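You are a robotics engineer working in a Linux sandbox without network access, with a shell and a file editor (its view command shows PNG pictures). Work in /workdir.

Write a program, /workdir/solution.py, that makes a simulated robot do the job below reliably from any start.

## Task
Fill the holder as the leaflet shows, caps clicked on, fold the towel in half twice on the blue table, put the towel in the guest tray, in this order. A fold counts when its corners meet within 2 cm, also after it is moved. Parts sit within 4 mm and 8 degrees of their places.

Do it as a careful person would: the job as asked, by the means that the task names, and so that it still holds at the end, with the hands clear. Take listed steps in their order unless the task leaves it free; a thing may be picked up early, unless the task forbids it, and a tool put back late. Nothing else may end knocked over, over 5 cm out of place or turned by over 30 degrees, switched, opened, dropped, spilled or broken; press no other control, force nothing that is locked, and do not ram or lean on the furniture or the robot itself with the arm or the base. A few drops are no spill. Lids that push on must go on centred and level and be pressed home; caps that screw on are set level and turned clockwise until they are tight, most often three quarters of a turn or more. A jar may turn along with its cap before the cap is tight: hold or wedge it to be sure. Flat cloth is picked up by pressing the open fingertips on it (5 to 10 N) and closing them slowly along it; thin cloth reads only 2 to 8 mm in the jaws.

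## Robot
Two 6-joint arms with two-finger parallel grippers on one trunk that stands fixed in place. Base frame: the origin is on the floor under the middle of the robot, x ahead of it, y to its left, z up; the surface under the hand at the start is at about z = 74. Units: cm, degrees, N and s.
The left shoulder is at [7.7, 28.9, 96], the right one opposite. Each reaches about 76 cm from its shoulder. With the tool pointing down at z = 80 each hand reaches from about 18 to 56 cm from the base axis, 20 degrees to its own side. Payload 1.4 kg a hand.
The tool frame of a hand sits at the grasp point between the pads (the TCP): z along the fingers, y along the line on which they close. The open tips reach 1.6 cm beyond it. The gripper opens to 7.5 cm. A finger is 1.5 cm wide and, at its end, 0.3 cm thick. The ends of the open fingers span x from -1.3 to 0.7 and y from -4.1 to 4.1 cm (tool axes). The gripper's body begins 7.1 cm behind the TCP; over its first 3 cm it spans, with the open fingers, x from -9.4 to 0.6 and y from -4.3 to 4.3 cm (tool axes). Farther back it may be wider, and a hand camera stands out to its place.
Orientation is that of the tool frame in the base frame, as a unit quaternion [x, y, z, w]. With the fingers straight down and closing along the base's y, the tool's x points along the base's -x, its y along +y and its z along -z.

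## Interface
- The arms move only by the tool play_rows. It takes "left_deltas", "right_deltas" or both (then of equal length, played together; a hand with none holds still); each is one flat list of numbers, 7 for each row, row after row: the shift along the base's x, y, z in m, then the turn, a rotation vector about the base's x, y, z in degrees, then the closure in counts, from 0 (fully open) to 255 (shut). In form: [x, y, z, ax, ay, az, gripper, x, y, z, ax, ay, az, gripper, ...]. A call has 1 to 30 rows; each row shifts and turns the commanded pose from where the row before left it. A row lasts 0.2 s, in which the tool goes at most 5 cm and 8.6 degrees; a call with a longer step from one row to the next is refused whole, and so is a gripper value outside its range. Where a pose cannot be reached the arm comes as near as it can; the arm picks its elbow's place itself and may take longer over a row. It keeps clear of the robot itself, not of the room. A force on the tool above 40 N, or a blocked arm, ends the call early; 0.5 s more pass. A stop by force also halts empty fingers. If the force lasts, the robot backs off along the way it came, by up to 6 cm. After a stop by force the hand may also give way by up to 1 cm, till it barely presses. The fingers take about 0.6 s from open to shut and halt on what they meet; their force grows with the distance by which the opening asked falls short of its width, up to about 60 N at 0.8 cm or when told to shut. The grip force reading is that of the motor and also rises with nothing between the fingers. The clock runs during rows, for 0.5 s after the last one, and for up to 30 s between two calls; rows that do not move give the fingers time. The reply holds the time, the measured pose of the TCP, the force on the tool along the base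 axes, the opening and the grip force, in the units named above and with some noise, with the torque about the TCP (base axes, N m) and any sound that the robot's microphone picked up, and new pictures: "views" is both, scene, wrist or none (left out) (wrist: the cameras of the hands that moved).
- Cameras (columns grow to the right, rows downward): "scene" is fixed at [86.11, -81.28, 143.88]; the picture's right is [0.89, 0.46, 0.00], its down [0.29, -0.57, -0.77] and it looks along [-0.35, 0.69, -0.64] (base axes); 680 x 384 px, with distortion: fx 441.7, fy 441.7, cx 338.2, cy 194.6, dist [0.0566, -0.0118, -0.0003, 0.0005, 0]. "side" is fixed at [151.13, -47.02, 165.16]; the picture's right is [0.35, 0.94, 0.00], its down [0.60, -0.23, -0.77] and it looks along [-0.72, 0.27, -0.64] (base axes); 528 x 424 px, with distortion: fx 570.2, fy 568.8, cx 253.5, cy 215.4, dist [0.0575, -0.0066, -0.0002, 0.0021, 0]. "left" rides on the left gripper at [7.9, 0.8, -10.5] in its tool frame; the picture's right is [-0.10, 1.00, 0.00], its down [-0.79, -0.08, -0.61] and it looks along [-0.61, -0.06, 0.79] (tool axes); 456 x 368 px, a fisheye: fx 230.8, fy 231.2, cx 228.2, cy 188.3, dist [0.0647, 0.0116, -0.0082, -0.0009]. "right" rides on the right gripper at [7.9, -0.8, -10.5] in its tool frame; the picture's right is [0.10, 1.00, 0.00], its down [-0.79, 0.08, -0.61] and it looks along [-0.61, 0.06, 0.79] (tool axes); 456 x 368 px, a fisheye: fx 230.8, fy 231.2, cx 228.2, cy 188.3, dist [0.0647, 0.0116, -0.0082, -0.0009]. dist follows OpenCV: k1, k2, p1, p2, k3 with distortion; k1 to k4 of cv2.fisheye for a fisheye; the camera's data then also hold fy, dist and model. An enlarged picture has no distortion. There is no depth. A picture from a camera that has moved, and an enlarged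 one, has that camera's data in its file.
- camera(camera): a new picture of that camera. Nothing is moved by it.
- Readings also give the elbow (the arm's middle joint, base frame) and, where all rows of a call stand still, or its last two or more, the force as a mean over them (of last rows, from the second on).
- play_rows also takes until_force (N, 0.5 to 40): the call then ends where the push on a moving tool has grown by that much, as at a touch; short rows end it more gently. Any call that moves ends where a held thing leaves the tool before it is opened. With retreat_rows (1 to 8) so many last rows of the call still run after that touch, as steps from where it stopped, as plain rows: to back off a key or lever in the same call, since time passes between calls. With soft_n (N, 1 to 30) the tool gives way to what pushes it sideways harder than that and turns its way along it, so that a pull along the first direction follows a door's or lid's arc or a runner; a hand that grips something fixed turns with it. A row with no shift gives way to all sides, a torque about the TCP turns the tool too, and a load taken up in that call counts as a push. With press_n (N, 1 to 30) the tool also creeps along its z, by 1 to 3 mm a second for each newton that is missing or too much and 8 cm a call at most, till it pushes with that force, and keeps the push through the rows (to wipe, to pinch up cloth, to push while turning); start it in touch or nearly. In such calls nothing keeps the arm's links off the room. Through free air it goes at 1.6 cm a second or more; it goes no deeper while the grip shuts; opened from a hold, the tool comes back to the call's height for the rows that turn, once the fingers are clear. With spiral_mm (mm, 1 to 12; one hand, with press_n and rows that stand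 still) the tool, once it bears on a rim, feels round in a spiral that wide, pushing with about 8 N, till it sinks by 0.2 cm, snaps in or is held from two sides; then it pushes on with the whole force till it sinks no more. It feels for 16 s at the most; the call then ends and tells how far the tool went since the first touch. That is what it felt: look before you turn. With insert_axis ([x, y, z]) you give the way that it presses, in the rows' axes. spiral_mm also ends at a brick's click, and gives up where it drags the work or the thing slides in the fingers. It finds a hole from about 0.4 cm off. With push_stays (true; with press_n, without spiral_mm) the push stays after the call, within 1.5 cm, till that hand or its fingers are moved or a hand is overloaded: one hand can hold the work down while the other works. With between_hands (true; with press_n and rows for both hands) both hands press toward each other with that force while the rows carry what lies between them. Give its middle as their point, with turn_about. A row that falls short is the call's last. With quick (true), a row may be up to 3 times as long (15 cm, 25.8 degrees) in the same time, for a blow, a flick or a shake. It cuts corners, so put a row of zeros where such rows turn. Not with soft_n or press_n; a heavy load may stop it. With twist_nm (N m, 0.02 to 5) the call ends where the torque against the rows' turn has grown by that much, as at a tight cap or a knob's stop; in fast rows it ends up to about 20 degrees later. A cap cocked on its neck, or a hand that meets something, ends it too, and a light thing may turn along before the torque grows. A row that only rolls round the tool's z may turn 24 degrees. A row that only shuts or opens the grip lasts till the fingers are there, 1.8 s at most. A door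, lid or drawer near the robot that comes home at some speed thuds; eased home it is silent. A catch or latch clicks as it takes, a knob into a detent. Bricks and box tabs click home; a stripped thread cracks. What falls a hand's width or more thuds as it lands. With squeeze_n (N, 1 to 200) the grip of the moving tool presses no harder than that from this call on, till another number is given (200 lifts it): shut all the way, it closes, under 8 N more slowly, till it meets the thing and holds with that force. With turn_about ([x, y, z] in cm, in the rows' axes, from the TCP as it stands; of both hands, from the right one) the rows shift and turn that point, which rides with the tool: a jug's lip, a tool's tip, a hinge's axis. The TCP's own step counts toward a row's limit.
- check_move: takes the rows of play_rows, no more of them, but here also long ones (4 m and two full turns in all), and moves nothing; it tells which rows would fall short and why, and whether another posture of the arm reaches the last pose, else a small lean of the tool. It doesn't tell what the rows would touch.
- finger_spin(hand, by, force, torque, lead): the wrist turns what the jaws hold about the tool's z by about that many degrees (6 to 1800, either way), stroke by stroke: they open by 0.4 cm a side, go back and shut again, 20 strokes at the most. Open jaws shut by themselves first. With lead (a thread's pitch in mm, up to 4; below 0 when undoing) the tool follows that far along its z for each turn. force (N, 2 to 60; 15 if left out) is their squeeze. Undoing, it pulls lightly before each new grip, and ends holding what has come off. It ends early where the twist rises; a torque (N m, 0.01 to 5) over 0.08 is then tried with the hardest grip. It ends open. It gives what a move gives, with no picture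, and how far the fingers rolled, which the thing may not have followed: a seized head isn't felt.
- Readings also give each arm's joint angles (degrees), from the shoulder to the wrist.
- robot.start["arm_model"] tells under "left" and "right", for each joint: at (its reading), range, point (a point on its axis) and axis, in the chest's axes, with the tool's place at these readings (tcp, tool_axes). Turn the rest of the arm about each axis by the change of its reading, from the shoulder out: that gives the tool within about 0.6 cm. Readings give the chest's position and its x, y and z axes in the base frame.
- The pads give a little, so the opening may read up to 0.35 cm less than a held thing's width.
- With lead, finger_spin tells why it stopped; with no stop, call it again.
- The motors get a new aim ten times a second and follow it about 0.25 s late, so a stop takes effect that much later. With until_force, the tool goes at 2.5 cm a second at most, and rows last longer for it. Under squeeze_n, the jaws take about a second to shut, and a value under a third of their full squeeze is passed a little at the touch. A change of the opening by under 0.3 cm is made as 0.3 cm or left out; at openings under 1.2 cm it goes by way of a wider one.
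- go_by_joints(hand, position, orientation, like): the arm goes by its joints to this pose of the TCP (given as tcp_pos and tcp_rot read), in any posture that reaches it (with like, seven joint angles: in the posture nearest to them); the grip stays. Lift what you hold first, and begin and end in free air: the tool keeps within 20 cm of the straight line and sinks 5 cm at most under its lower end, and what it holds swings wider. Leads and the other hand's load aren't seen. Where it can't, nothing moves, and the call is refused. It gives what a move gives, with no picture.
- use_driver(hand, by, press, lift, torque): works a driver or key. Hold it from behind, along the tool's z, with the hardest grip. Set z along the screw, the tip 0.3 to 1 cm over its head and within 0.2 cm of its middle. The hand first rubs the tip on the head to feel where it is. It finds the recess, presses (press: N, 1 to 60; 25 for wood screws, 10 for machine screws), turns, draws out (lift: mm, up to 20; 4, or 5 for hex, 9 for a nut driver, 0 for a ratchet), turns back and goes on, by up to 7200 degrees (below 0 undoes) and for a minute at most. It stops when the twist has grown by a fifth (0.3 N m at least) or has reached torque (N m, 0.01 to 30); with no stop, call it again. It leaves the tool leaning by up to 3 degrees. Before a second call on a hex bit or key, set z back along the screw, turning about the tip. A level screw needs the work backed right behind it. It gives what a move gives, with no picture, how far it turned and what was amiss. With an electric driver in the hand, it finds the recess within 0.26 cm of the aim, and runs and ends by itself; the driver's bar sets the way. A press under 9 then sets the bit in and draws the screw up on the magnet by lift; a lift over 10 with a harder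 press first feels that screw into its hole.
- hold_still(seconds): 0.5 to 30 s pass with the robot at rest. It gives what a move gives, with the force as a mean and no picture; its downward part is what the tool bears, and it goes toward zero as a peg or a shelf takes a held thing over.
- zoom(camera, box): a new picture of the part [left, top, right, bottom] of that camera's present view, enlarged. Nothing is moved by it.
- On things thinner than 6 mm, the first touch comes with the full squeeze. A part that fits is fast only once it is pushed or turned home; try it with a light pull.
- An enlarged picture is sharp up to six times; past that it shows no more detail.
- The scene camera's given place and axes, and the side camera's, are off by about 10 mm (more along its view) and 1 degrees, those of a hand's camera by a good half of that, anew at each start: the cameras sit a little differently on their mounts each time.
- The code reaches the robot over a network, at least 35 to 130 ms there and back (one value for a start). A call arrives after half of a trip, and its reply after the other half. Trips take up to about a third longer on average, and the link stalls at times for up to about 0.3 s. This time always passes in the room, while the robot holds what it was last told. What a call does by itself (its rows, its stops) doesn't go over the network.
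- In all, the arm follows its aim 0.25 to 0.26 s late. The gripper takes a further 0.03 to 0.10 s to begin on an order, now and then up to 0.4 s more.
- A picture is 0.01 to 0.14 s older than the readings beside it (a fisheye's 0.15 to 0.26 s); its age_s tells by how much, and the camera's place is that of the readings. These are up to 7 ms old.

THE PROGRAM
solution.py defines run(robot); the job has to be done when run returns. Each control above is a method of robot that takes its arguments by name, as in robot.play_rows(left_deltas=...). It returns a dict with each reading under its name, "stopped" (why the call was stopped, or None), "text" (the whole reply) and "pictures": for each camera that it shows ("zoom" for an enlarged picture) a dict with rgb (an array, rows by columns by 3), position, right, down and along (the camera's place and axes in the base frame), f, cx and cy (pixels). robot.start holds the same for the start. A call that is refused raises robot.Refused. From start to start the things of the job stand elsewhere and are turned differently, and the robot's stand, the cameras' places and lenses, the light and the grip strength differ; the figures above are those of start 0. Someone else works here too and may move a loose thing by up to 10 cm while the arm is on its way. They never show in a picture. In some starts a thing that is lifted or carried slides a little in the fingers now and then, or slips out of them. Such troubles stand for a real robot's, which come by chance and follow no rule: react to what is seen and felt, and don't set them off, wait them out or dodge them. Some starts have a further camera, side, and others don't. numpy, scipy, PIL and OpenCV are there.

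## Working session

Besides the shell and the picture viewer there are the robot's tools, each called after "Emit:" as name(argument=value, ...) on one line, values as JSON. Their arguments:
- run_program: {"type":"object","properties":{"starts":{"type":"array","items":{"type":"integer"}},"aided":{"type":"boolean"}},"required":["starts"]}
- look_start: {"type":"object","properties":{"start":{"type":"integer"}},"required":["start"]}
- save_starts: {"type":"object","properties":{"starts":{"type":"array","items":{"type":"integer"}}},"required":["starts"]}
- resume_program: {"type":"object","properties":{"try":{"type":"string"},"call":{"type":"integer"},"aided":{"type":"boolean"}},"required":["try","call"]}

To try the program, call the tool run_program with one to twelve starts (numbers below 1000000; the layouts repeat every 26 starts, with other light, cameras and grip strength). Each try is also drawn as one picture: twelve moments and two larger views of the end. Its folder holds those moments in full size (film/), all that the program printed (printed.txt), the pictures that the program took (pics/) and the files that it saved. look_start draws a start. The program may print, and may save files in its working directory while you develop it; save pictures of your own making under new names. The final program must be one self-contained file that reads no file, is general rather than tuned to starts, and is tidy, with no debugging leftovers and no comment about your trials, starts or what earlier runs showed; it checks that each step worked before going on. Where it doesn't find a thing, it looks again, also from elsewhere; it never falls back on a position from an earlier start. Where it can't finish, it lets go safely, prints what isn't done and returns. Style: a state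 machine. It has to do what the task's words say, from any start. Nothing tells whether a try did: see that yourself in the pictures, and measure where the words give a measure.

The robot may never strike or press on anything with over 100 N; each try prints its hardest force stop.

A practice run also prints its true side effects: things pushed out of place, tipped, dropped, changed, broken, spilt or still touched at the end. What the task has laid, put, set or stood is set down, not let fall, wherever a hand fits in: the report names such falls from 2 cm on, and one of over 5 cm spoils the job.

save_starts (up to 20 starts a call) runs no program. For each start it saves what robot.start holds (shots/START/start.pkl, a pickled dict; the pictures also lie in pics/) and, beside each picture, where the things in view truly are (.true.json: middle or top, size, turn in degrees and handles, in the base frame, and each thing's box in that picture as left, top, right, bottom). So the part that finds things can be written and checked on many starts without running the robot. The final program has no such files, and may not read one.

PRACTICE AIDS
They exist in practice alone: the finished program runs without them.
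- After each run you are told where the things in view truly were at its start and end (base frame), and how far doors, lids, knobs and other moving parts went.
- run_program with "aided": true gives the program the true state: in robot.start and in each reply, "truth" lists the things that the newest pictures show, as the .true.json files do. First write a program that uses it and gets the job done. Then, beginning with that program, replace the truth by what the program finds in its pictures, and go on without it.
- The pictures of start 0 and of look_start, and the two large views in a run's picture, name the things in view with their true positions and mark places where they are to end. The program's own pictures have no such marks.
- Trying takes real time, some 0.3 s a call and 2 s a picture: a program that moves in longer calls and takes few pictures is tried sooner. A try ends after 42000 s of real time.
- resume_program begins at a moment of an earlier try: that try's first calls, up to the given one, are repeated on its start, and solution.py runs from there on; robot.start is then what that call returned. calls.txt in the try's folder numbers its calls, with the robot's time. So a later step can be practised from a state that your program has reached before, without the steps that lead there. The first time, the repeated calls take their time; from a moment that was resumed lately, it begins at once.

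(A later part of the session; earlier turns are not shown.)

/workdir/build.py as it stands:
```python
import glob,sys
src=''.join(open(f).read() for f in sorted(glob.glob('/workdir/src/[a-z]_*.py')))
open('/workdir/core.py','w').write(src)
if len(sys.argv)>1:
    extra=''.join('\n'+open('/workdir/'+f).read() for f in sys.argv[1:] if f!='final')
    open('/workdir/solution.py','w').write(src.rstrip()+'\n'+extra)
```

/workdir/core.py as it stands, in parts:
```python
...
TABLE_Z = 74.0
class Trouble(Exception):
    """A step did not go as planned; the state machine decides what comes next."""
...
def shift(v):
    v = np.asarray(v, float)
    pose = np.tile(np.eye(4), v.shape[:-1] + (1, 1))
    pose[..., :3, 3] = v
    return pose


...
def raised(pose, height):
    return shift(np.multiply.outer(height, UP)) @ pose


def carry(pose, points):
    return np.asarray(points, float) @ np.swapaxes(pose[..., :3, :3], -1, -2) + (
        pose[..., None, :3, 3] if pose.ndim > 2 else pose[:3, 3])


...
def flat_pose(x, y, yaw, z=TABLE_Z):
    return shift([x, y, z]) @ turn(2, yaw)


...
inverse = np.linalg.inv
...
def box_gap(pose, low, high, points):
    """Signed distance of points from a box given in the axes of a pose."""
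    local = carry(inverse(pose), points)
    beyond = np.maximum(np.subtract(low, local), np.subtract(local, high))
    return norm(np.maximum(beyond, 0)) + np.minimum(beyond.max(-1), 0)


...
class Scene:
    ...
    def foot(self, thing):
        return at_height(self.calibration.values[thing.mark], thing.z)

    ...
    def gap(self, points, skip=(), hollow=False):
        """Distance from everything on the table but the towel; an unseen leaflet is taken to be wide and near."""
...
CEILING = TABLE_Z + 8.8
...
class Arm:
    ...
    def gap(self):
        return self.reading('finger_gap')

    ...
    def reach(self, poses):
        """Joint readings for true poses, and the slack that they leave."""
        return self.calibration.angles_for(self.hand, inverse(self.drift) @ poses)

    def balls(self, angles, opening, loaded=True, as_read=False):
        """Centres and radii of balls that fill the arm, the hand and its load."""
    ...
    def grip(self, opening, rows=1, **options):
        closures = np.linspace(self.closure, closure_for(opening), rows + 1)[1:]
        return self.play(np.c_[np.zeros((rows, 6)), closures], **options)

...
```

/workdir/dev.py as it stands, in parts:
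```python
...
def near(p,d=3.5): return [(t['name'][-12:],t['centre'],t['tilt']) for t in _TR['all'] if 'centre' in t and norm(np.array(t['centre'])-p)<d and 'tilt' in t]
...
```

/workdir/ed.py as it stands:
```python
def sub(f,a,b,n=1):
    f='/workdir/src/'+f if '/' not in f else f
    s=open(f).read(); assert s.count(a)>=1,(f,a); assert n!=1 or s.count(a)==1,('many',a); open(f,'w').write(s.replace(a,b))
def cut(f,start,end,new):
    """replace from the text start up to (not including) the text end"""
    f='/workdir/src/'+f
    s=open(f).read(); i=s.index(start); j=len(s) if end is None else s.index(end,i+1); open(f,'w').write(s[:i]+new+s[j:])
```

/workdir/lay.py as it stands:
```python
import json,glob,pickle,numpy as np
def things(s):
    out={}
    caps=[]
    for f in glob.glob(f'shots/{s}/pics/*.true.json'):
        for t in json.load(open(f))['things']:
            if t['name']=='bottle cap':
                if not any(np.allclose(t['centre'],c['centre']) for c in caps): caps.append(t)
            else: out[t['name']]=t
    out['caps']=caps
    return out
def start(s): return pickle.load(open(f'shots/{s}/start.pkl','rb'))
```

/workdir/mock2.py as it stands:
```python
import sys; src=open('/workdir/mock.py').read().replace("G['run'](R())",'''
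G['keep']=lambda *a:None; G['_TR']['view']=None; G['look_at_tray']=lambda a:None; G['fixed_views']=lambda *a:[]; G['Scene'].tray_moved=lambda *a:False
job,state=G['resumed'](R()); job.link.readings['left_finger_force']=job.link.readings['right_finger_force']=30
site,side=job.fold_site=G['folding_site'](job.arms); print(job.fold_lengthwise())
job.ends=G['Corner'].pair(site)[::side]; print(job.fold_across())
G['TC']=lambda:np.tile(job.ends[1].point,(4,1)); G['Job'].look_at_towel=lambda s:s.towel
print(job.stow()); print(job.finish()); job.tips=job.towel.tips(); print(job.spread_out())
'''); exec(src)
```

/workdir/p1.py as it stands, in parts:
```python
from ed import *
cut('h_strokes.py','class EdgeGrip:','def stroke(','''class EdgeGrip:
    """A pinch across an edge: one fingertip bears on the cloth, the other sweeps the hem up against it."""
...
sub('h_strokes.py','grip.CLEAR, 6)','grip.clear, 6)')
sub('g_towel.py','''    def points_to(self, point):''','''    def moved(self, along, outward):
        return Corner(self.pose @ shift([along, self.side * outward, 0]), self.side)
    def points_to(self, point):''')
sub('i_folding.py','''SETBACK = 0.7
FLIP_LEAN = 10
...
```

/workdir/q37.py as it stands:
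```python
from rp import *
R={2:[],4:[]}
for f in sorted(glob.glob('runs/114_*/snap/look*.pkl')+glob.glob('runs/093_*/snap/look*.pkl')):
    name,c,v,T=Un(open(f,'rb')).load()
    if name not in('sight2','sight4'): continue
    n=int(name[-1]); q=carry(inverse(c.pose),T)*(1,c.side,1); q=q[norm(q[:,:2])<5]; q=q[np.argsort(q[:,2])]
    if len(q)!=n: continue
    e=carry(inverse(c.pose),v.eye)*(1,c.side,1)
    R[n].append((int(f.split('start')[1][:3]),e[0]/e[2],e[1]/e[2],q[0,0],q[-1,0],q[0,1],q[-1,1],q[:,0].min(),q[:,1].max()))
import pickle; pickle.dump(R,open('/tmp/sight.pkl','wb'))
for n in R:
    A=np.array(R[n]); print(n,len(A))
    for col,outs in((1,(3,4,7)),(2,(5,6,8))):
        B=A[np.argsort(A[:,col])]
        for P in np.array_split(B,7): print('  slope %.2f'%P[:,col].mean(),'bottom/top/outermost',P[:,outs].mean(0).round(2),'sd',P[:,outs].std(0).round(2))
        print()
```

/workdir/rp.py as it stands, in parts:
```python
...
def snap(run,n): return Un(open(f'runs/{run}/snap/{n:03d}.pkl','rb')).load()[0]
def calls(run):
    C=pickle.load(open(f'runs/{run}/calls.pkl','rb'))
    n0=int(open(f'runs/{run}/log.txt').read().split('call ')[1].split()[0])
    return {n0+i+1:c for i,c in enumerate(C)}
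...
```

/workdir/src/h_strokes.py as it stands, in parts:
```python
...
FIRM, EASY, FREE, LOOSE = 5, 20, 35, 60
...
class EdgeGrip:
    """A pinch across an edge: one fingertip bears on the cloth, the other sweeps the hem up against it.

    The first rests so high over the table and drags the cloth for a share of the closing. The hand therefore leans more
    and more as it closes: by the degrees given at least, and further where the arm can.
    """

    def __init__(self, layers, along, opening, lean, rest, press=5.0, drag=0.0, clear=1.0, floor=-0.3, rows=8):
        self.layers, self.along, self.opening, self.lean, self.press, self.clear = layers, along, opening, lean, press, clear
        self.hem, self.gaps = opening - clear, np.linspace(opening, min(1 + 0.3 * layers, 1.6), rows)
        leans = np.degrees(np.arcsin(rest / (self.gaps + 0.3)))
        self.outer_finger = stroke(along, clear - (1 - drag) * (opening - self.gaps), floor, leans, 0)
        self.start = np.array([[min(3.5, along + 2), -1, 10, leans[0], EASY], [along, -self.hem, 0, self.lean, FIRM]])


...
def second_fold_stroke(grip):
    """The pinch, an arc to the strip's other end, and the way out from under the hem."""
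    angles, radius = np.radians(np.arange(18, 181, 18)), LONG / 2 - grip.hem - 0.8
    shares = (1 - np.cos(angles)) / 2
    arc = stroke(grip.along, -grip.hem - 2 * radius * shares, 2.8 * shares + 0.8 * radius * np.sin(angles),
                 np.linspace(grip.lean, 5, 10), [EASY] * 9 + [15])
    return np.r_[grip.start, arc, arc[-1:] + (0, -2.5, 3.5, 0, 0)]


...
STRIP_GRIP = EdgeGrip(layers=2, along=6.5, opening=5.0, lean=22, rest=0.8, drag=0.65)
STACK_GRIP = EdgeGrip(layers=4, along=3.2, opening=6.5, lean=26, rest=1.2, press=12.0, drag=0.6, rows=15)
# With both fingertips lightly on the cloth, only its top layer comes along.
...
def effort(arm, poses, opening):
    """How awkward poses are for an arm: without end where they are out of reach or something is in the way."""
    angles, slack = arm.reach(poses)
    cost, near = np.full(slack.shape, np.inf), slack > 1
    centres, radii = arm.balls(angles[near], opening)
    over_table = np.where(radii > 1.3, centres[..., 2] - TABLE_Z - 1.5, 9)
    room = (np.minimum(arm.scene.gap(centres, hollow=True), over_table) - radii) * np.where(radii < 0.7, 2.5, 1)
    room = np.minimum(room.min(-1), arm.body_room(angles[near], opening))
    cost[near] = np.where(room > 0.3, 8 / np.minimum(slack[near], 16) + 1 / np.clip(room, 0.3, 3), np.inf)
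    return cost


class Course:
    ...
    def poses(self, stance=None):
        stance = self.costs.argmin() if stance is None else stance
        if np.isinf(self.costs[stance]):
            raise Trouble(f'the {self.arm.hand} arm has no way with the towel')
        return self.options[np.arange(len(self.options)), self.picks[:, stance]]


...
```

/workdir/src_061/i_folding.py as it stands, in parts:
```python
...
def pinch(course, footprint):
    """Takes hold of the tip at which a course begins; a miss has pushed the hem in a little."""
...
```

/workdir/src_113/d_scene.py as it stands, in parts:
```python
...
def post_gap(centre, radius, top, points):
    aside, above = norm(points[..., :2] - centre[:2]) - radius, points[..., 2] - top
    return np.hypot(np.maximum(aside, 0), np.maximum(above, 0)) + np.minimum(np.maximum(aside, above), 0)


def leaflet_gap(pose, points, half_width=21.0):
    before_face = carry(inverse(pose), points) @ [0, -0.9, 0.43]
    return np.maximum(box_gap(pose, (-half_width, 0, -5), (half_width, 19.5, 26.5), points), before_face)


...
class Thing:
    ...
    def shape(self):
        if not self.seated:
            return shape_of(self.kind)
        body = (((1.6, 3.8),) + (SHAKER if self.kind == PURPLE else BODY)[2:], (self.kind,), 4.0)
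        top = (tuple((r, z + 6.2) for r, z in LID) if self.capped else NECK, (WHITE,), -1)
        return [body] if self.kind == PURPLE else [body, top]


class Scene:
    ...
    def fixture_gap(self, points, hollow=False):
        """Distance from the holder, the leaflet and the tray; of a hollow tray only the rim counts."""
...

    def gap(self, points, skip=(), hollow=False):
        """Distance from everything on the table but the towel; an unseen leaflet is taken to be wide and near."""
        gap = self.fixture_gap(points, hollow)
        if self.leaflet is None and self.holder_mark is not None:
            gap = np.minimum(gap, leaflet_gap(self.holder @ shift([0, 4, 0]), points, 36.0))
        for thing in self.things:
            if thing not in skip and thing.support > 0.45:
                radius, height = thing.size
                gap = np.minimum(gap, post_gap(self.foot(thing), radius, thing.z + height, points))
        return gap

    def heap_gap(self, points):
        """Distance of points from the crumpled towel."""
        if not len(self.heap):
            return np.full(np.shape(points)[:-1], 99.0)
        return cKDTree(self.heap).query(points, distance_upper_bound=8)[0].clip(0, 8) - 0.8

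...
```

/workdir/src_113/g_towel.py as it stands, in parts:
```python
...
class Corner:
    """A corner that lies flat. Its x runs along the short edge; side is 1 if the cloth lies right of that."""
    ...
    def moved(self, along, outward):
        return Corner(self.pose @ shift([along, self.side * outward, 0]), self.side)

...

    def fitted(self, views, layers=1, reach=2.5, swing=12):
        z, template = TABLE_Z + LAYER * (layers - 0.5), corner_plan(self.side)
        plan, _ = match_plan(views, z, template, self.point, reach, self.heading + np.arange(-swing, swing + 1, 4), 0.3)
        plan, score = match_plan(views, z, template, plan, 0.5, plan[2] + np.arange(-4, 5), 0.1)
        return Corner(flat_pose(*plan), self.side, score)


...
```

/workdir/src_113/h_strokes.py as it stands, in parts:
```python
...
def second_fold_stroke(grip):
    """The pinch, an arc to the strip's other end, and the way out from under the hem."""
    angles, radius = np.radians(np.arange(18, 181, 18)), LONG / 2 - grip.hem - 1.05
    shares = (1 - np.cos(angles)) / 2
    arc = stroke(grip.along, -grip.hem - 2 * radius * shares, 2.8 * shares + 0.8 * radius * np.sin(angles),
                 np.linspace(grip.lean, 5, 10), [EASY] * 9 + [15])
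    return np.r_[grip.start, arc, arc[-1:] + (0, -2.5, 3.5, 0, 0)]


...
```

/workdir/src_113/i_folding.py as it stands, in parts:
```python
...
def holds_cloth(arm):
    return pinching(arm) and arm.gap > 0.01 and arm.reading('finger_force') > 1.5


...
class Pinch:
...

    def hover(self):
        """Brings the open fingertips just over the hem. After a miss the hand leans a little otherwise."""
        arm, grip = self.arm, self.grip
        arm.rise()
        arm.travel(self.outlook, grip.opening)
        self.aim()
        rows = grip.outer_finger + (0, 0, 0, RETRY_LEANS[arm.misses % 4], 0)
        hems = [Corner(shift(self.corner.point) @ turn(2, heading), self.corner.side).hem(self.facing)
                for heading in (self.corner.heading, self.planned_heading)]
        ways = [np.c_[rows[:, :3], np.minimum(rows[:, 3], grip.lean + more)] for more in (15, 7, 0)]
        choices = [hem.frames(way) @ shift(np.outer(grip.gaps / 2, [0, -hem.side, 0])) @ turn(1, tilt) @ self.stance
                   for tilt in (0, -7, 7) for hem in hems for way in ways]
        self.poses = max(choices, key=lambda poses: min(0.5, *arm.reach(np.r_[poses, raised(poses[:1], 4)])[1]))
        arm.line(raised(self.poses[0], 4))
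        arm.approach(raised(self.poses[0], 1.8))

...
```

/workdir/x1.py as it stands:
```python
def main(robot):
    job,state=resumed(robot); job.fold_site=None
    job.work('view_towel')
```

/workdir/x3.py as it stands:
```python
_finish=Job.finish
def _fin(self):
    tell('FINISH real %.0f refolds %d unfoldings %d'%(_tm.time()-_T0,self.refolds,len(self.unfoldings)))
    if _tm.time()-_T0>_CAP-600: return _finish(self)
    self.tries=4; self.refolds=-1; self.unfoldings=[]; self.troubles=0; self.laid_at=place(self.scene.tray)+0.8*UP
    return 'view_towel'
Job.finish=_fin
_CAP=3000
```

```bash
cd /workdir && cat src/f_holder.py
```

```text
# ---------------------------------------------------------------------------------------------
# Looking round, and carrying bottles and caps
# ---------------------------------------------------------------------------------------------

# The fingers' slant against a thing's own axis, and their tilt in the room that the table allows.
SLANTS = (-135, -90, -46, -40, -32, -22, -12, 0, 10, 20, 30, 38, 45, 50, 52.5, 54.5, 60, 65, 90, 135)
TILT_RANGE = (-46, 65)
SWIVELS = np.arange(-105, 106, 15)
CAMERA_ON_TOOL = np.array([7.9, 0, -10.5])
FREE_SIGHT = np.array([-0.26, 0, 0.965])
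CAP_SEAT = 6.2
# Where the load is first set on a rim, along and across the hand's heading: a soft wrist slides it ahead.
STARTS = ((-0.22, 0, 0), (-0.22, 0.3, 0), (-0.22, -0.3, 0))


def in_sight(poses, target):
    """Whether the hand's camera sees the target past the robot's body."""
    return body_gap(np.linspace(place(poses @ shift(CAMERA_ON_TOOL)), target, 16, axis=-2)).min(-1) > 0.5


def viewpoints(arm, target, distances=(22, 28, 35)):
    """Free poses, with their joint angles, from which the hand's camera sees the target past the fingers."""
    swivel, tilt, roll, distance = grid([-70, -35, 0, 35, 70], [-30, -15, 0, 20, 40], [-45, 0, 45], distances).T
    poses = tool_pose(target, arm.heading_to(target) + swivel, tilt, roll)
    poses = poses @ shift(-CAMERA_ON_TOOL - np.outer(distance, FREE_SIGHT))
    angles, slack = arm.reach(poses)
    poses, angles = poses[slack > 4], angles[slack > 4]
    free = (arm.room(angles) > 1.5) & in_sight(poses, target)
    return poses[free], angles[free]


def look_at(arm, target, distances=(22, 28, 35), novelty=1.0, steep=0.0):
    """Looks at a point from a posture that is near at hand yet unlike the earlier ones."""
    poses, angles = viewpoints(arm, target, distances)
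    earlier = np.array([shot[1] for shot in arm.calibration.shots[arm.hand]])
    news = norm((angles[:, None] - earlier) * (1.5, 1.5, 1.5, 1, 1, 0.6)).min(1)
    slant = np.degrees(np.arccos(unit(place(poses @ shift(CAMERA_ON_TOOL)) - target)[:, 2]))
    for index in np.argsort(0.3 * norm(angles - arm.angles) - novelty * np.minimum(news, 70) + steep * slant)[:3]:
        try:
            arm.route(angles[index])
        except Trouble:
            continue
        arm.travel(poses[index], FULL_OPENING if arm.load is None else None)
        return arm.look()
    return None


def look_with_either(arms, target, novelty, steep=0.0):
    """A picture of a point by the hand that is better placed for it, or none."""
    for arm in sorted(arms, key=lambda arm: abs(norm(target[:2] - arm.linkage.base[:2]) - 25)):
        if len(viewpoints(arm, target)[0]) or norm(place(arm.other.pose) - target) < 35:
            arm.other.park()
            arm.rise()
            view = look_at(arm, target, (28, 34, 40) if steep else (22, 28, 35), novelty, steep)
            if view:
                return [view]
    return []


def grasp_on(kind, slant):
    """The tool's pose in a thing's axes: a bottle is held by its far end, a cap with the very tips."""
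    flip = 180.0 * (abs(slant) > 90)
    slant = wrap(slant - flip)
    sine, cosine = np.sin(np.radians(slant)), np.cos(np.radians(slant))
    if kind == CAP:
        height, back = 0.4 + 0.65 * abs(sine) + 1.6 * cosine, 0.9 * sine
    else:
        height, back = np.where(abs(slant) > 47, 4.9, 4.3), 0.55 * sine
    middle = middle_of(kind)
    return shift(middle) @ turn(1, flip) @ tool_pose(np.stack([-back, 0 * back, height], -1) - middle, 0, slant)


def stances(arm, foot, attitude, heading=None):
    """Headings and attitudes under which a thing can be gripped; a thing yet to be laid points away."""
    around = arm.heading_to(foot) + SWIVELS
    if attitude != 90:
        return grid(np.r_[around, 0, 90 * arm.linkage.side], [attitude])
    if heading is None:
        return np.r_[grid(around[abs(SWIVELS) < 80], [90]), grid(around[abs(SWIVELS) > 100], [-90])]
    return np.array([[heading, 90], [heading + 180, -90]])


def grasp_options(arms, kind, foot, margin, skip, attitude=0, heading=None):
    """For each hand and slant, the cheapest stance in which the hand can come down on a thing here."""
    options = {}
    for arm in arms:
        choices = np.array([(slant, *stance) for slant in SLANTS for stance in stances(arm, foot, attitude, heading)
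                            if TILT_RANGE[0] <= wrap(slant - stance[1]) <= TILT_RANGE[1]])
        slant, headings, attitudes = choices.T
        poses = resting(kind, foot, headings, attitudes) @ grasp_on(kind, slant)
        rise = CEILING + 1.5 - foot[2] if foot[2] < CEILING - 3 else 4.5
        angles, slack = arm.reach(raised(poses, np.linspace(0, 1, 5)[:, None] * rise))
        slack = np.minimum(slack[:3].min(0), slack.min(0) + 1.2)
        usable = np.flatnonzero(slack > 0.6)
        if not len(usable):
            continue
        opening = width_of(kind) + margin
        centres, radii = arm.balls(angles[:, usable], opening, loaded=False)
        things = np.minimum(arm.scene.gap(centres, skip), centres[..., 2] - TABLE_Z + 0.2 + 9 * (radii < 1.3)) - radii
        things = things.min((0, 2))
        body, least = (arm.body_room(angles[:, usable], opening, guard).min(0) for guard in (0.9, 0.2))
        towel = (arm.scene.heap_gap(centres[0]) - radii).min(-1)
        costs = (1.5 / np.clip(things, 0.1, 2.5) + 0.5 / np.clip(body, 0.1, 2) + 12 * np.clip(0.1 - body, 0, 1)
                 + 0.8 * np.clip(1 - towel, 0, 4)
                 + 6 / np.clip(slack[usable], 1, 12) + abs(wrap(slant - attitudes)[usable] - 5) / 25
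                 + abs(wrap(headings[usable] - arm.heading_to(foot))) / 90
                 + 6 * ~in_sight(raised(poses[usable], 2.0), foot + UP))
        for index in np.argsort(-costs):
            if things[index] > 0.3 and least[index] > 0.1:
                options[arm, slant[usable[index]]] = (costs[index], choices[usable[index], 1:])
    return options


class Carry:
    """One way to take a thing from where it rests to a target: hand, slant and both stances."""

    def __init__(self, thing, key, pick, target, put, final):
        self.thing, (self.arm, self.slant), self.target, self.final = thing, key, target, final
        self.cost, self.pick, self.put = pick[0] + put[0], pick[1], put[1]
        self.setbacks, self.snaps = 0, self.arm.link.snaps

    @property
    def snapped(self):
        return self.thing.kind == CAP and self.final and self.arm.link.snaps > self.snaps


def pick_options(arms, thing):
    scene = arms[0].scene
    return grasp_options(arms, thing.kind, scene.foot(thing), 2.4, [thing], thing.attitude, scene.heading(thing))


def cheapest_carry(thing, picks, target, puts, final=False):
    carries = [Carry(thing, key, picks[key], target, puts[key], final) for key in picks if key in puts]
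    return min(carries, key=lambda way: way.cost, default=None)


def relay(arms, thing, picks, puts=None, attitude=0):
    """A carry to a free place on the table; with `puts`, one from which another grasp reaches the goal."""
    scene = arms[0].scene
    spots = grid(np.arange(24, 66, 3), np.arange(-30, 60, 3), [TABLE_Z])
    room = np.minimum(scene.gap(spots + UP, [thing]), scene.heap_gap(spots + UP)) - 2.5 * (attitude == 90)
    free = (room > 3.5) & (scene.inset(spots) > 5)
    awkward = -2 * np.minimum(room, 7)
    for options in (picks, puts) if puts else (picks,):
        usual = [abs(norm(spots[:, :2] - arm.linkage.base[:2]) - (26 if attitude else 42 + 0.3 * slant))
                 for arm, slant in options if attitude or abs(slant) < 90]
        awkward = awkward + np.maximum(np.min(usual or [0], 0), 2 if attitude else 6)
    best, tried = None, []
    for target in spots[free][np.argsort(awkward[free])]:
        if all(norm(target - other) > 4 for other in tried):
            tried.append(target)
            there = grasp_options(arms, thing.kind, target, 2.4, [thing], attitude)
            way = cheapest_carry(thing, picks, target, there)
            onward = cheapest_carry(thing, there, None, puts) if puts else way
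            if way and onward and (best is None or way.cost + onward.cost < best.cost):
                way.cost += onward.cost
                best = way
        if len(tried) >= (8 if best else 30):
            break
    return best


def plan_carry(arms, thing, target, bottle):
    """The best next carry of a thing toward its target: straight there, or by way of the table."""
    picks, puts = pick_options(arms, thing), grasp_options(arms, thing.kind, target, 1.0, [thing, bottle])
    if not picks or not puts:
        return None
    way = cheapest_carry(thing, picks, target, puts, True)
    if way is None or way.cost > 14:
        other = relay(arms, thing, picks, puts)
        way = other if way is None or (other and other.cost < way.cost - 2) else way
    if way is None and thing.attitude:
        way = relay(arms, thing, picks) or relay(arms, thing, picks, puts, 90) or relay(arms, thing, picks, None, 90)
    return way


def pick_up(way):
    """Comes down on a thing, looking on the way, grips it and lifts it."""
    arm, thing, scene = way.arm, way.thing, way.arm.scene
    opening, planned = width_of(thing.kind) + 2.4, scene.foot(thing)
    lay, attitude = scene.heading(thing), thing.attitude
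    nominal = grasp_on(thing.kind, way.slant)

    def grasp():
        turned = wrap(scene.heading(thing) - lay) * (attitude == 90)
        moved = norm(scene.foot(thing) - planned) > 1.5 or abs(turned) > 20 or thing.attitude != attitude
        if moved or thing not in scene.things:
            raise Trouble(f'the {NAMES[thing.kind]} is not as it was seen before')
        return resting(thing.kind, scene.foot(thing), way.pick[0] + turned, way.pick[1]) @ nominal

    arm.other.park()
    views = [] if in_sight(raised(grasp(), 2.0), planned + UP) else [look_at(arm, planned, novelty=0)]
    arm.travel(arm.lifted(grasp(), opening), opening)
    views.append(arm.look())
    arm.approach(raised(grasp(), 3.5 if attitude == 90 else 2.0))
    views.append(arm.look())
    if not any(view and scene.shows(view, thing) for view in views):
        scene.lose(thing, planned)
    arm.approach(grasp(), 1.0)
    arm.look()
    if norm(arm.miss(grasp())) > 0.25:
        arm.line(grasp())
    arm.grip(0, squeeze_n=45 if thing.kind == CAP else 30)
    if abs(arm.gap - width_of(thing.kind) + 0.15) > 0.5:
        gap = arm.gap
        arm.grip(opening)
        scene.lose(thing, planned)
        raise Trouble(f'the fingers closed to {gap} cm on the {NAMES[thing.kind]}')
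    error = difference(np.eye(4), inverse(arm.pose) @ grasp())
    arm.load, arm.grasp = thing, twist(error * (1, 0, 1, 0, 1, 0)) @ inverse(nominal)
    scene.things.remove(thing)
    arm.rise()
    check_load(arm)


def check_load(arm):
    """Looks whether the held thing is still there and whether it has slid down between the fingers."""
    kind, view = arm.load.kind, arm.look()
    if arm.gap < width_of(kind) - 0.9:
        raise Trouble(f'the {NAMES[kind]} has left the fingers')
    held = arm.pose @ arm.grasp
    freedom = np.c_[[-UP, 0.02 * arm.pose[:3, 1]], np.zeros((2, 3))]
    fits = [fit_outline(view, shape_of(kind), raised(held, -slide), freedom, 0.5) for slide in (0, 0.6, 1.2)]
    pose, quality, spread = max(fits, key=lambda fit: np.linalg.eigvalsh(fit[2])[0])
    slide = held[2, 3] - pose[2, 3]
    plain_to_see = unit(view.eye - place(held))[2] < 0.9 and quality > 0.25 and np.linalg.eigvalsh(spread)[0] > 3
    if plain_to_see and 0.25 < abs(slide) < 1.5:
        arm.grasp = inverse(arm.pose) @ raised(held, -slide)


def let_go(arm, margin=1.0):
    arm.grip(width_of(arm.load.kind) + margin)
    arm.load = None


def load_foot(arm):
    return place(arm.pose @ arm.grasp)


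def bring(way, target):
    """Carries the load over a target, which may change with each look. Gives the pose at an offset from it."""
    arm, planned = way.arm, target()

    def over(offset):
        if norm(target() - planned) > 2:
            raise Trouble('the holder has been moved')
        return resting(arm.load.kind, target() + offset, *way.put) @ inverse(arm.grasp)

    arm.travel(arm.lifted(over(3.5 * UP), arm.gap))
    check_load(arm)
    return over


def set_down(way):
    arm, kind = way.arm, way.thing.kind
    over = bring(way, lambda: way.target)
    arm.approach(over(1.5 * UP))
    arm.line(over(-0.3 * UP), 0.5)
    middle = carry(arm.pose @ arm.grasp, middle_of(kind))
    thing = arm.scene.add(kind, middle, 1.3, 1.0, *way.put)
    thing.failures, thing.votes = way.thing.failures, 1
    let_go(arm, 2.4)
    arm.rise()
    arm.look()


def feel_round(way, pose_at, middle):
    """Bears lightly on the rim and feels round its middle in a growing spiral. Tells whether the load has sunk in.

    The spiral is kept centred against the slide that a soft wrist gives. A cap that sinks far off lies beside the neck.
    """
    arm, heights, ahead, slide, spiral = way.arm, [], level(way.put[0]), 0.0, [0 * UP]
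    arm.line(pose_at(0 * UP), 0.4)
    for stroke in range(7):
        miss = load_foot(arm) - middle
        heights.append(miss[2])
        if way.snapped or heights[-1] < np.clip(max(heights) - 0.45, -0.65 + 0.1 * (stroke > 0), -0.38):
            return way.snapped or arm.load.kind != CAP or norm(miss[:2]) < 0.7
        slide = np.clip(slide + 0.7 * (miss - spiral[-1]) @ ahead, -0.8, 0.8)
        turns = stroke + np.arange(1, 7) / 6
        spiral = carry(turn(2, way.put[0]), level(180 - 270 * turns) * (1, 1.5, 0) * (0.3 + 0.1 * turns[:, None]))
        if stroke < 6:
            arm.pass_by([pose_at(offset - slide * ahead) for offset in spiral])
    return False


def fit_in(way, target, depth):
    """Lowers the load into (or over) an opening of this depth. Gives the pose in which it would be home."""
    arm, over = way.arm, bring(way, target)
    for start in carry(turn(2, way.put[0]), STARTS) + depth * UP:
        arm.approach(over(start + 1.5 * UP))
        arm.look()
        arm.approach(over(start + 0.6 * UP), 0.7)
        sunk = feel_round(way, lambda offset: over(start + offset - 1.1 * UP), target() + depth * UP)
        arm.scene.renew_holder(sigma=0.15)
        if sunk:
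            arm.line(over((depth - 1) * UP), 0.5)
            return over(0 * UP)
        arm.line(arm.lifted(over(start + 3 * UP), arm.gap))
        check_load(arm)
    raise Trouble(f'the {NAMES[arm.load.kind]} does not go into its place')


def seat_bottle(way):
    arm, scene, kind = way.arm, way.arm.scene, way.thing.kind
    arm.line(raised(fit_in(way, lambda: scene.hole(kind), HOLDER_TOP - SEAT_Z), -0.1), 0.5)
    scene.add(kind, scene.hole(kind), 2.0, 0.15).seated = True
    let_go(arm)
    arm.rise()
    arm.look()


def press_cap(way, bottle):
    """Sets the cap over the neck and bears down on it, harder and harder, till it snaps."""
    arm, scene = way.arm, way.arm.scene
    fit_in(way, lambda: scene.foot(bottle) + CAP_SEAT * UP, 1.0)
    touching, foot, force = arm.read_pose, load_foot(arm), 0
    while force < 34 and not way.snapped and norm(load_foot(arm) - foot) < 0.5 + 0.065 * force:
        harder = force + (10 if force == 0 else 5)
        arm.push(touching, foot, (force, harder))
        force = harder
    if force:
        arm.push(touching, foot, (force, 0))
    scene.renew_holder()
    if not way.snapped:
        raise Trouble(f'the cap does not snap onto the {NAMES[bottle.kind]}')
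    bottle.capped = True
    let_go(arm)
    arm.rise()
    arm.look()
```

```bash
cd /workdir && python build.py dev.py x3.py && cat > q38.py <<'E'
from rp import *
run='114_start272'; job=snap(run,718); C=calls(run)
sc=job.scene; arm=job.right
def bg(p): return box_gap(sc.holder,(-13,-1.7,-20),(13,1.7,CEILING-TABLE_Z),p)
for n in range(723,731):
    r=C[n][2]
    if 'right_joint angles' not in r: continue
    job.link.readings.update(r)
    c,rad=arm.balls(arm.angles,arm.gap)
    g=sc.gap(c,hollow=True)-rad; i=g.argmin()
    print(n,'gap %.1f'%g[i],c[i],rad[i],'box %.1f'%(bg(c)-rad).min(),[(t['name'][:7],t['centre'],t['tilt']) for t in r.get('truth',[]) if 'shampoo' in t['name']])
print([(t.kind,sc.foot(t)) for t in sc.things])
E
python q38.py
```

```text
723 gap 3.8 [58.88  2.96 86.41] 0.469 box 3.7 [('mini sh', [57.6, -0.7, 78.4], 0)]
724 gap 5.5 [56.69  4.43 87.87] 0.8460000000000001 box 5.4 [('mini sh', [57.6, -0.7, 78.4], 0)]
726 gap 1.0 [57.5   2.14 84.38] 1.08 box 1.0 [('mini sh', [57.6, -0.7, 78.4], 0)]
727 gap 0.4 [57.63  2.21 82.41] 1.08 box 0.3 [('mini sh', [57.6, -0.7, 78.4], 0)]
728 gap 0.5 [57.2   2.24 79.74] 1.08 box -0.2 [('mini sh', [57.6, -0.8, 78.4], 1)]
729 gap -1.7 [56.89 -0.05 80.45] 1.4 box -2.1 [('mini sh', [58.1, -1.5, 78.7], 20)]
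730 gap 29.4 [ 35.84   7.85 102.51] 0.3 box 28.9 [('mini sh', [58.1, -1.5, 78.7], 19)]
[(3, array([ 57.61, -17.82,  74.8 ])), (4, array([ 57.79, -23.3 ,  74.8 ])), (2, array([ 57.89, -12.19,  74.8 ])), (1, array([57.73, -6.63, 74.8 ])), (0, array([57.96, -0.85, 74.8 ]))]
```

```bash
cd /workdir && python q37.py
```

```text
2 132
  slope -0.49 bottom/top/outermost [0.74 0.53 0.48] sd [0.57 0.76 0.7 ]
  slope -0.38 bottom/top/outermost [0.62 0.36 0.25] sd [0.3  0.51 0.42]
  slope -0.33 bottom/top/outermost [ 0.22 -0.21 -0.26] sd [0.56 0.43 0.41]
  slope -0.29 bottom/top/outermost [0.43 0.38 0.16] sd [0.56 0.46 0.43]
  slope -0.23 bottom/top/outermost [0.33 0.34 0.23] sd [0.37 0.42 0.39]
  slope -0.17 bottom/top/outermost [ 0.03  0.43 -0.01] sd [0.32 0.4  0.32]
  slope -0.13 bottom/top/outermost [0.17 0.48 0.15] sd [0.52 0.54 0.52]

  slope -0.65 bottom/top/outermost [-0.41 -0.36 -0.25] sd [0.7  0.5  0.58]
  slope -0.58 bottom/top/outermost [-0.15 -0.14 -0.05] sd [0.39 0.29 0.31]
  slope -0.55 bottom/top/outermost [-0.29 -0.3  -0.18] sd [0.46 0.39 0.39]
  slope -0.26 bottom/top/outermost [-0.56 -0.91 -0.45] sd [0.48 0.69 0.4 ]
  slope 0.03 bottom/top/outermost [-0.11 -0.94 -0.11] sd [0.36 0.35 0.36]
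  slope 0.07 bottom/top/outermost [-0.12 -0.91 -0.12] sd [0.38 0.4  0.38]
  slope 0.11 bottom/top/outermost [ 0.08 -0.56  0.16] sd [0.54 0.41 0.46]

4 59
  slope -0.61 bottom/top/outermost [1.72 1.87 1.52] sd [0.65 0.74 0.65]
  slope -0.56 bottom/top/outermost [1.84 1.92 1.6 ] sd [0.4  0.68 0.46]
  slope -0.50 bottom/top/outermost [1.33 1.48 1.11] sd [0.66 0.71 0.75]
  slope -0.37 bottom/top/outermost [0.91 1.03 0.63] sd [0.47 0.64 0.29]
  slope -0.29 bottom/top/outermost [0.56 0.97 0.41] sd [0.3  0.58 0.26]
  slope -0.22 bottom/top/outermost [0.69 0.77 0.57] sd [0.19 0.34 0.23]
  slope -0.11 bottom/top/outermost [0.99 1.28 0.93] sd [0.18 0.45 0.18]

  slope -0.06 bottom/top/outermost [-0.3  -1.54 -0.13] sd [0.44 0.35 0.33]
  slope 0.01 bottom/top/outermost [ 0.03 -1.26  0.16] sd [0.34 0.38 0.32]
  slope 0.04 bottom/top/outermost [-0.65 -1.74 -0.33] sd [0.57 0.41 0.45]
  slope 0.06 bottom/top/outermost [-0.53 -1.68 -0.31] sd [0.42 0.38 0.38]
  slope 0.07 bottom/top/outermost [-0.21 -1.2   0.1 ] sd [0.56 0.51 0.41]
  slope 0.08 bottom/top/outermost [-0.7  -1.79 -0.35] sd [0.44 0.44 0.28]
  slope 0.11 bottom/top/outermost [-0.46 -1.54 -0.15] sd [0.15 0.36 0.18]
```

```bash
cd /workdir && cp -r src src_114 && cat > /tmp/e.py <<'E'
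import sys; sys.path.insert(0,'/workdir')
from ed import *
sub('h_strokes.py','LONG / 2 - grip.hem - 0.8','LONG / 2 - grip.hem - 1.0')
sub('h_strokes.py','layers=4, along=3.2','layers=4, along=2.9')
sub('g_towel.py',"return Corner(self.pose @ shift([along, self.side * outward, 0]), self.side)","return Corner(self.pose @ shift([along, self.side * outward, 0]), self.side, self.score)")
sub('g_towel.py','''swing=12):
        z, template''','''swing=12):
        """The corner as the pictures show it, less the flank of a pile that is seen from the side."""
        z, template''')
sub('g_towel.py','''        return Corner(flat_pose(*plan), self.side, score)
''','''        ahead, aside, above = carry(inverse(flat_pose(*plan)), views[0].eye)
        flank = 0.85 * (layers - 1) / above
        return Corner(flat_pose(*plan), self.side, score).moved(flank * max(-ahead, 0), -flank * max(self.side * aside, 0))
''')
sub('h_strokes.py','''        self.start = np.array([[min(3.5, along + 2), -1, 10, leans[0], EASY], [along, -self.hem, 0, self.lean, FIRM]])
''','''        shut_at = drag * (opening - self.gaps[-1]) - self.hem
        self.start = np.array([[min(3.5, along + 2), -1, 10, leans[0], EASY], [along, shut_at, 0, self.lean, FIRM]])
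''')
cut('d_scene.py','    def gap(self','    def heap_gap','''    def things_gap(self, points, skip=()):
        """Distance from the bottles and the caps."""
        gap = np.full(np.shape(points)[:-1], 99.0)
        for thing in self.things:
            if thing not in skip and thing.support > 0.45:
                radius, height = thing.size
                gap = np.minimum(gap, post_gap(self.foot(thing), radius, thing.z + height, points))
        return gap

    def gap(self, points, skip=(), hollow=False, margin=0.0):
        """Distance from everything on the table but the towel; an unseen leaflet is taken to be wide and near."""
        gap = np.minimum(self.fixture_gap(points, hollow), self.things_gap(points, skip) - margin)
        if self.leaflet is None and self.holder_mark is not None:
            gap = np.minimum(gap, leaflet_gap(self.holder @ shift([0, 4, 0]), points, 36.0))
        return gap

''')
sub('h_strokes.py','arm.scene.gap(centres, hollow=True)','arm.scene.gap(centres, hollow=True, margin=0.7)')
sub('i_folding.py','''        self.poses = max(choices, key=lambda poses: min(0.5, *arm.reach(np.r_[poses, raised(poses[:1], 4)])[1]))
        arm.line''','''        self.poses = max(choices, key=lambda poses: min(0.5, *self.leeways(poses)))
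        if self.leeways(self.poses)[1] < -0.3:
            raise Trouble('the towel lies too close to the bottles')
        arm.line''')
sub('i_folding.py','''    def hover(self):''','''    def leeways(self, poses):
        """What a pinch leaves to spare: in the joints' ranges, and beside the bottles."""
        angles, slack = self.arm.reach(np.r_[poses, raised(poses[:1], 4)])
        centres, radii = self.arm.balls(angles, self.grip.opening)
        return slack.min(), (self.arm.scene.things_gap(centres) - radii).min() - 0.3

    def hover(self):''')
E
python /tmp/e.py; grep -h "nip_hem ## op [5-7]\.[458]" runs/114_*/log.txt | awk '{print $9,$10}' | sort -n | tr '\n' ';'; echo; grep -h -B12 "nip_hem ## op 5.0" runs/114_*/log.txt | awk '/fold_across>take_hold/{f=1} /nip_hem ## op 5.0/{if(f)print $9,$10; f=0}' | sort -n | tr '\n' ';'
```

```text
0.24 58.1;0.94 52.9;0.94 58.3;0.94 60.3;0.96 59.8;1.04 57.1;1.05 54.0;1.06 53.3;1.07 54.5;1.07 54.9;1.07 55.1;1.08 59.3;1.09 53.6;1.09 57.9;1.1 49.9;1.13 50.0;1.15 44.1;1.15 49.9;1.16 58.8;1.17 49.9;1.17 59.4;1.18 53.7;1.18 55.0;1.19 43.9;1.19 56.4;1.21 47.1;1.21 47.9;1.21 48.0;1.21 58.2;1.22 52.5;1.22 52.9;1.23 48.7;1.26 46.9;1.28 44.7;1.29 45.0;
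0.43 53.2;0.66 41.8;0.67 43.4;0.7 18.7;0.7 24.7;0.7 59.9;0.71 46.5;0.73 49.4;0.74 42.7;0.74 47.3;0.74 50.2;0.75 53.1;0.76 50.7;0.77 11.7;0.77 13.0;0.77 39.7;0.77 46.9;0.77 47.5;0.77 47.9;0.78 17.5;0.78 44.2;0.78 50.9;0.79 52.6;0.8 55.3;0.81 40.5;0.82 17.6;0.84 28.2;0.84 40.7;0.84 43.7;0.84 45.4;0.85 35.0;0.85 37.7;0.85 43.6;0.85 51.7;0.87 51.0;0.88 21.3;0.88 31.6;0.88 50.5;0.89 50.5;
```

```bash
cd /workdir && grep -H -A12 "nip_hem ## op 5.0.*gap 0.43 53.2" runs/114_*/log.txt | cut -c1-260 | grep '##'; cat > /tmp/e.py <<'E'
import sys; sys.path.insert(0,'/workdir')
from ed import *
sub('h_strokes.py','clear=1.0, floor=-0.3, rows=8):','clear=1.0, floor=-0.3, rows=8, bulk=0.0):')
sub('h_strokes.py','''        self.hem, self.gaps = opening - clear, np''','''        self.bulk, self.hem, self.gaps = bulk, opening - clear, np''')
sub('h_strokes.py','drag=0.6, rows=15)','drag=0.6, rows=15, bulk=0.6)')
sub('h_strokes.py','''further where the arm can.
''','''further where the arm can. A good catch reads more than its bulk.
''')
sub('i_folding.py','''        for arm in arms:
            arm.misses = 0 if holds_cloth(arm) else arm.misses + 1
''','''        for arm, pinch in zip(arms, pinches):
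            arm.misses = 0 if holds_cloth(arm) and arm.gap > pinch.grip.bulk else arm.misses + 1
''')
E
python /tmp/e.py; cat q31.py | head -30; python q31.py 114 | head -120
```

```text
runs/114_start271/log.txt:      nip_hem ## op 5.0 right calls 6 gap 0.43 53.2 stray [-0.1 -0. ] nip [ 6.3 -1.2  0.2] tilt 35 side 1 {1: [2.4, 0.7, 0.6], 2: [2.1, -0.3, 0.3]}
runs/114_start271/log.txt-      sight_corner ## right score 0.90 moved [ 0.8 -0.4 -0. ] {0: [0.1, -0.1, 0.9], 3: [0.4, 0.6, 0.4]} 
runs/114_start271/log.txt-      laid ## right nip [ 6.5 -6.   3.1] lean 4 {0: [0.1, -0.1, 0.9], 3: [0.4, 0.6, 0.4]}
runs/114_start271/log.txt-  ## released [[51.5, -14.6, 74.9], [53.1, -13.6, 76.5], [51.4, -11.6, 76.7], [52.2, -15.0, 74.4]] open 0.27 d03,12 0.8 2.6 01,23 1.9 3.5 02,13 3.0 1.7
import sys,glob,re,ast,numpy as np
from itertools import combinations
for d in sorted(sum((glob.glob('runs/%s_*'%a) for a in sys.argv[1:]),[])):
    out=[]; last=None; gap=''
    for l in open(d+'/log.txt'):
        if '## view' in l:
            c=np.array(ast.literal_eval(l[l.index('[['):l.index(']]')+2])); nxt=l.split('-> ')[1].split()[0]
            w=max(np.hypot(*(c[i]-c[j])[:2]) for i,j in combinations(range(4),2)); adj=max(np.hypot(*(c[i]-c[i-1])[:2]) for i in range(4))
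        if 'nip_hem ## op 7' in l: gap=l.split('gap ')[1].split()[0]
        if '## box' in l:
            b=l[l.index('['):l.index(']')+1]
            if w>20: out=[b]; 
            else: out.append('%s %.1f/%.1f z%.1f'%(b,w,adj,c[:,2].max()-74))
            if nxt not in('fold_across','stow') and out: print(d[-3:],*out,gap,nxt); out=[]; gap=''
271 [13.4 41.2 12.5] [14.1 20.4 13.3] 1.2/1.2 z2.4  shake_out
271 [13.3 41.1 12.7] [13.9 20.5 13.1] 1.6/1.6 z2.4 [15.1 19.7 12.5] 1.0/1.0 z3.2 0.94 finish
271 [13.2 40.8 12.6] [14.  20.1 13.1] 1.2/1.2 z2.7 [15.2 19.7 12.6] 0.9/0.8 z3.1 1.15 finish
271 [13.3 40.5 12.5] [15.3 20.5 13.8] 1.6/1.6 z2.3  shake_out
271 [13.1 40.7 12.4] [15.7 21.  13.2] 3.5/3.5 z2.7  shake_out
272 [13.3 40.5 12.4] [13.6 20.2 12.7] 1.5/1.5 z2.5 [13.8 19.8 11.9] 1.5/1.4 z2.9  finish
272 [13.3 40.7 12.5] [13.2 20.5 12.6] 1.2/1.2 z2.1 [13.8 20.7 12.6] 1.3/1.3 z2.6  finish
272 [13.7 40.8 12.4] [14.  20.7 13.1] 1.9/1.9 z3.0 [13.8 20.  12.1] 2.2/2.2 z3.3  finish
272 [13.1 40.7 12.6] [13.3 20.8 12.8] 1.5/1.5 z2.2 [13.8 21.2 11.9] 1.9/1.5 z2.4  finish
274 [13.2 40.6 12.4] [14.6 20.7 13.8] 1.7/1.7 z2.3  shake_out
274 [13.2 40.6 12.3] [13.8 20.4 12.9] 1.1/1.1 z2.2 [14.3 20.  13.1] 1.4/1.0 z2.6  finish
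274 [13.  40.9 12.4] [13.9 20.9 13.1] 1.8/1.8 z3.0 [14.5 20.3 13.1] 1.7/1.7 z3.3  finish
276 [13.2 40.7 12.6] [13.8 20.4 13.3] 1.8/1.8 z2.8 [15.2 19.8 12.6] 1.7/1.7 z3.9 1.07 finish
276 [13.1 40.4 12.5] [13.5 20.5 12.9] 1.4/1.4 z2.1 [14.4 20.3 12.7] 2.5/2.4 z2.5  finish
276 [13.4 40.9 12.7] [13.5 20.3 12.5] 1.4/1.4 z2.1 [13.8 20.5 12.9] 2.2/1.5 z2.5  finish
278 [13.3 40.5 12.6] [13.3 19.8 12.1] 1.2/1.0 z2.8 [13.2 19.1 12.3] 1.3/1.3 z3.1 1.22 finish
279 [13.1 40.  12.6] [13.2 20.1 12.6] 1.6/1.6 z2.2 [13.  19.8 11.7] 1.1/1.1 z2.8 1.21 finish
279 [13.1 40.  12.5] [13.4 20.4 12.7] 1.7/1.5 z2.5 [14.4 18.9 11.9] 1.5/1.5 z2.7 1.21 finish
282 [13.  41.2 12.6] [13.5 20.8 12.7] 1.5/1.5 z2.1 [13.7 20.4 12.9] 1.4/1.4 z2.8  finish
282 [12.9 40.8 12.6] [13.1 20.4 12.6] 1.2/1.2 z2.1 [13.5 20.2 12.6] 1.3/1.3 z2.6  finish
282 [13.2 41.  12.3] [13.1 20.5 12.7] 0.9/0.8 z2.2 [13.8 20.  12.8] 1.1/1.0 z2.7  finish
282 [13.1 40.8 12.4] [13.  20.  12.1] 1.4/1.2 z2.9 [13.5 19.4 12.3] 1.3/1.3 z3.2  finish
284 [13.  40.8 12.6] [13.3 20.5 12.7] 1.2/1.2 z2.1 [13.4 20.3 12.9] 2.0/1.4 z2.6  finish
284 [13.  40.8 12.4] [13.1 20.4 12.4] 1.4/1.4 z2.6 [13.3 19.6 12.7] 1.3/1.1 z3.0  finish
284 [13.4 41.1 12.5] [13.3 19.8 12.5] 1.3/1.3 z2.4 [13.3 19.4 12.6] 1.6/1.6 z3.0  finish
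284 [12.8 40.8 12.4] [13.3 20.1 12.8] 1.3/1.3 z2.1 [13.6 19.4 12.8] 1.1/1.1 z2.8  finish
286 [13.2 40.5 12.4] [13.4 20.2 12.7] 1.5/1.5 z2.6 [14.4 19.8 12.5] 1.4/1.4 z3.2  finish
286 [13.2 40.7 12.2] [13.6 20.3 12.9] 1.1/1.1 z2.2 [14.3 20.2 12.6] 2.1/1.8 z2.5  finish
286 [13.1 40.7 12.5] [13.6 20.3 12.7] 1.8/1.8 z2.2 [14.5 19.8 12.7] 1.5/1.2 z2.7 1.08 finish
290 [13.2 40.7 12.5] [13.1 20.5 12.5] 1.4/1.4 z2.2 [14.  19.7 12.5] 1.4/1.4 z2.6  finish
290 [13.3 40.3 12.6] [13.  20.6 12.5] 1.6/1.6 z2.4 [14.1 20.  11.5] 1.4/1.4 z2.5  finish
293 [13.2 40.6 12.4] [13.6 20.4 12.7] 1.8/1.2 z1.9 [14.6 19.8 12.4] 1.5/1.5 z2.2  finish
293 [13.6 41.  12.6] [13.5 20.3 12.6] 1.8/1.8 z2.3 [13.3 19.2 12.3] 1.2/1.2 z2.9 1.21 finish
293 [13.3 40.  12.4] [13.4 20.3 12.4] 1.6/1.6 z2.0 [14.3 19.5 12.1] 2.0/1.7 z3.5 1.16 finish
293 [13.6 41.1 12.5] [13.4 20.3 12.5] 1.3/1.2 z2.3 [14.1 19.9 12.3] 1.0/0.9 z2.6  finish
294 [13.1 41.2 12.5] [13.4 20.4 12.3] 1.1/1.1 z2.4 [13.7 20.9 12.5] 1.5/1.0 z2.5  finish
294 [13.6 41.6 12.5] [13.3 20.1 12.4] 0.9/0.9 z3.0 [13.2 20.1 12.5] 1.5/1.5 z3.3  finish
294 [13.4 41.1 12.6] [13.4 20.1 12.5] 1.6/1.6 z2.3 [15.2 20.1 12.9] 1.2/1.1 z2.6 1.07 finish
294 [13.3 41.3 12.3] [14.  19.9 13.5] 1.3/1.3 z2.5 [23.6 19.4 11.2] 12.6/11.3 z1.7 0.24 shake_out
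```

```bash
cd /workdir && cat mjall mj.py build.py; python build.py dev.py x1.py; timeout 500 python mock2.py 058_start107 396 | tail -15
```

```text
#!/bin/bash
cd /workdir; python build.py; (python mj.py 0 2 4 6 8 10 12 14 16 18 20 22 24 > /tmp/a.txt & python mj.py 1 3 5 7 9 11 13 15 17 19 21 23 25 > /tmp/b.txt; wait); sort -n /tmp/a.txt /tmp/b.txt
from rp import *
import time
def mockjob(s):
    class F:
        class Refused(Exception): pass
        start=lay.start(s)
    job=Job(F()); sc=job.scene; T=lay.things(s); t=T['blue table']; W=flat_pose(*t['top'][:2],t['yaw'])
    sc.table=W@shift([0,-35.5,0]); sc.holder_mark=sc.calibration.add_landmark(*carry(W,[0,-1.5,0])[:2],t['yaw'])
    sc.tray=flat_pose(*T['tray']['top'][:2],T['tray']['yaw']); sc.leaflet=W@shift([0,5,0])
    for k in BOTTLES: th=sc.add(k,sc.hole(k),5); th.seated=th.capped=True
    return job,W
if __name__=='__main__':
  for s in map(int,sys.argv[1:]):
    job,W=mockjob(s); arms=job.arms; t0=time.time(); f=lambda F:(place(F)[:2].round(0),'un',carry(inverse(W),place(F))[:2].round(1),round(wrap(azimuth(F[:3,0])-azimuth(W[:3,1]))))
    try: S,d=spreading_site(arms); print(s,"spread",*f(S)[1:],d,end=" ")
    except Trouble as e: print(s,e,end=' | ')
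    try:
        F,sd=folding_site(arms); t1=time.time(); cs=Corner.pair(F); c1=[cheapest(hem_course(a,g,(c,FIRST_FOLD)) for g in (1,-1)) for a,c in zip(arms,cs)]; c0=[cheapest(hem_course(a,g,(p,PEEL),(c,FIRST_FOLD)) for g in (1,-1)) for a,p,c in zip(arms,Corner.pair(S),cs)]; print([round(c.cost,1) for c in c0],feasible(c0),end=' '); fl,en=cs[::sd]
        print('fold',*f(F),sd,[(round(c.cost,1),c.facing) for c in c1],'flip',[round(Course.along(a,5,(fl,SECOND_FOLD)).cost,1) for a in arms],end=' ')
        for a in arms:
            B=Berth(a,-sd); c=Course.along(a,7,(en,LIFT_STACK)).costs+B.costs; k=c.argmin()
            if c[k]<99: co=B.plan(k)[1]; H=carry(co.pose,HANGING_STACK*(1,co.side,1)); m=inverse(job.scene.tray)@co.moved(7.2,-LONG/4).pose; print(a.hand[0],round(c[k],1),TILTS[k],'berth',place(m)[:2].round(1),round(azimuth(m[:3,0])),'room %.1f'%body_gap(H).min(),end=' ')
        print('%.0fs'%(t1-t0))
    except Trouble as e: print(e,[(a.hand[0],sd,round(Berth(a,sd).costs.min(),1)) for a in arms for sd in(1,-1)])
import glob,sys
src=''.join(open(f).read() for f in sorted(glob.glob('/workdir/src/[a-z]_*.py')))
open('/workdir/core.py','w').write(src)
if len(sys.argv)>1:
    extra=''.join('\n'+open('/workdir/'+f).read() for f in sys.argv[1:] if f!='final')
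    open('/workdir/solution.py','w').write(src.rstrip()+'\n'+extra)
view_towel
view_towelTraceback (most recent call last):
  File "/workdir/mock2.py", line 8, in <module>
    '''); exec(src)
          ~~~~^^^^^
  File "<string>", line 32, in <module>
  File "/workdir/solution.py", line 3208, in g
    try: r=f(self)
           ~^^^^^^
  File "/workdir/solution.py", line 3099, in stow
    arm, stance = take_stack(self.arms, corner)
                  ~~~~~~~~~~^^^^^^^^^^^^^^^^^^^
  File "/workdir/solution.py", line 2790, in take_stack
    take_hold(Pinch(arm, STACK_GRIP, corner, poses))
    ~~~~~~~~~^^^^^^^^^^^^^^^^^^^^^^^^^^^^^^^^^^^^^^^
  File "/workdir/solution.py", line 3259, in take_hold
    n=ncall(); _take_hold(*P)
               ~~~~~~~~~~^^^^
  File "/workdir/solution.py", line 2663, in take_hold
    raise Trouble('the fingers have missed the towel')
<run_path>.Trouble: the fingers have missed the towel
```

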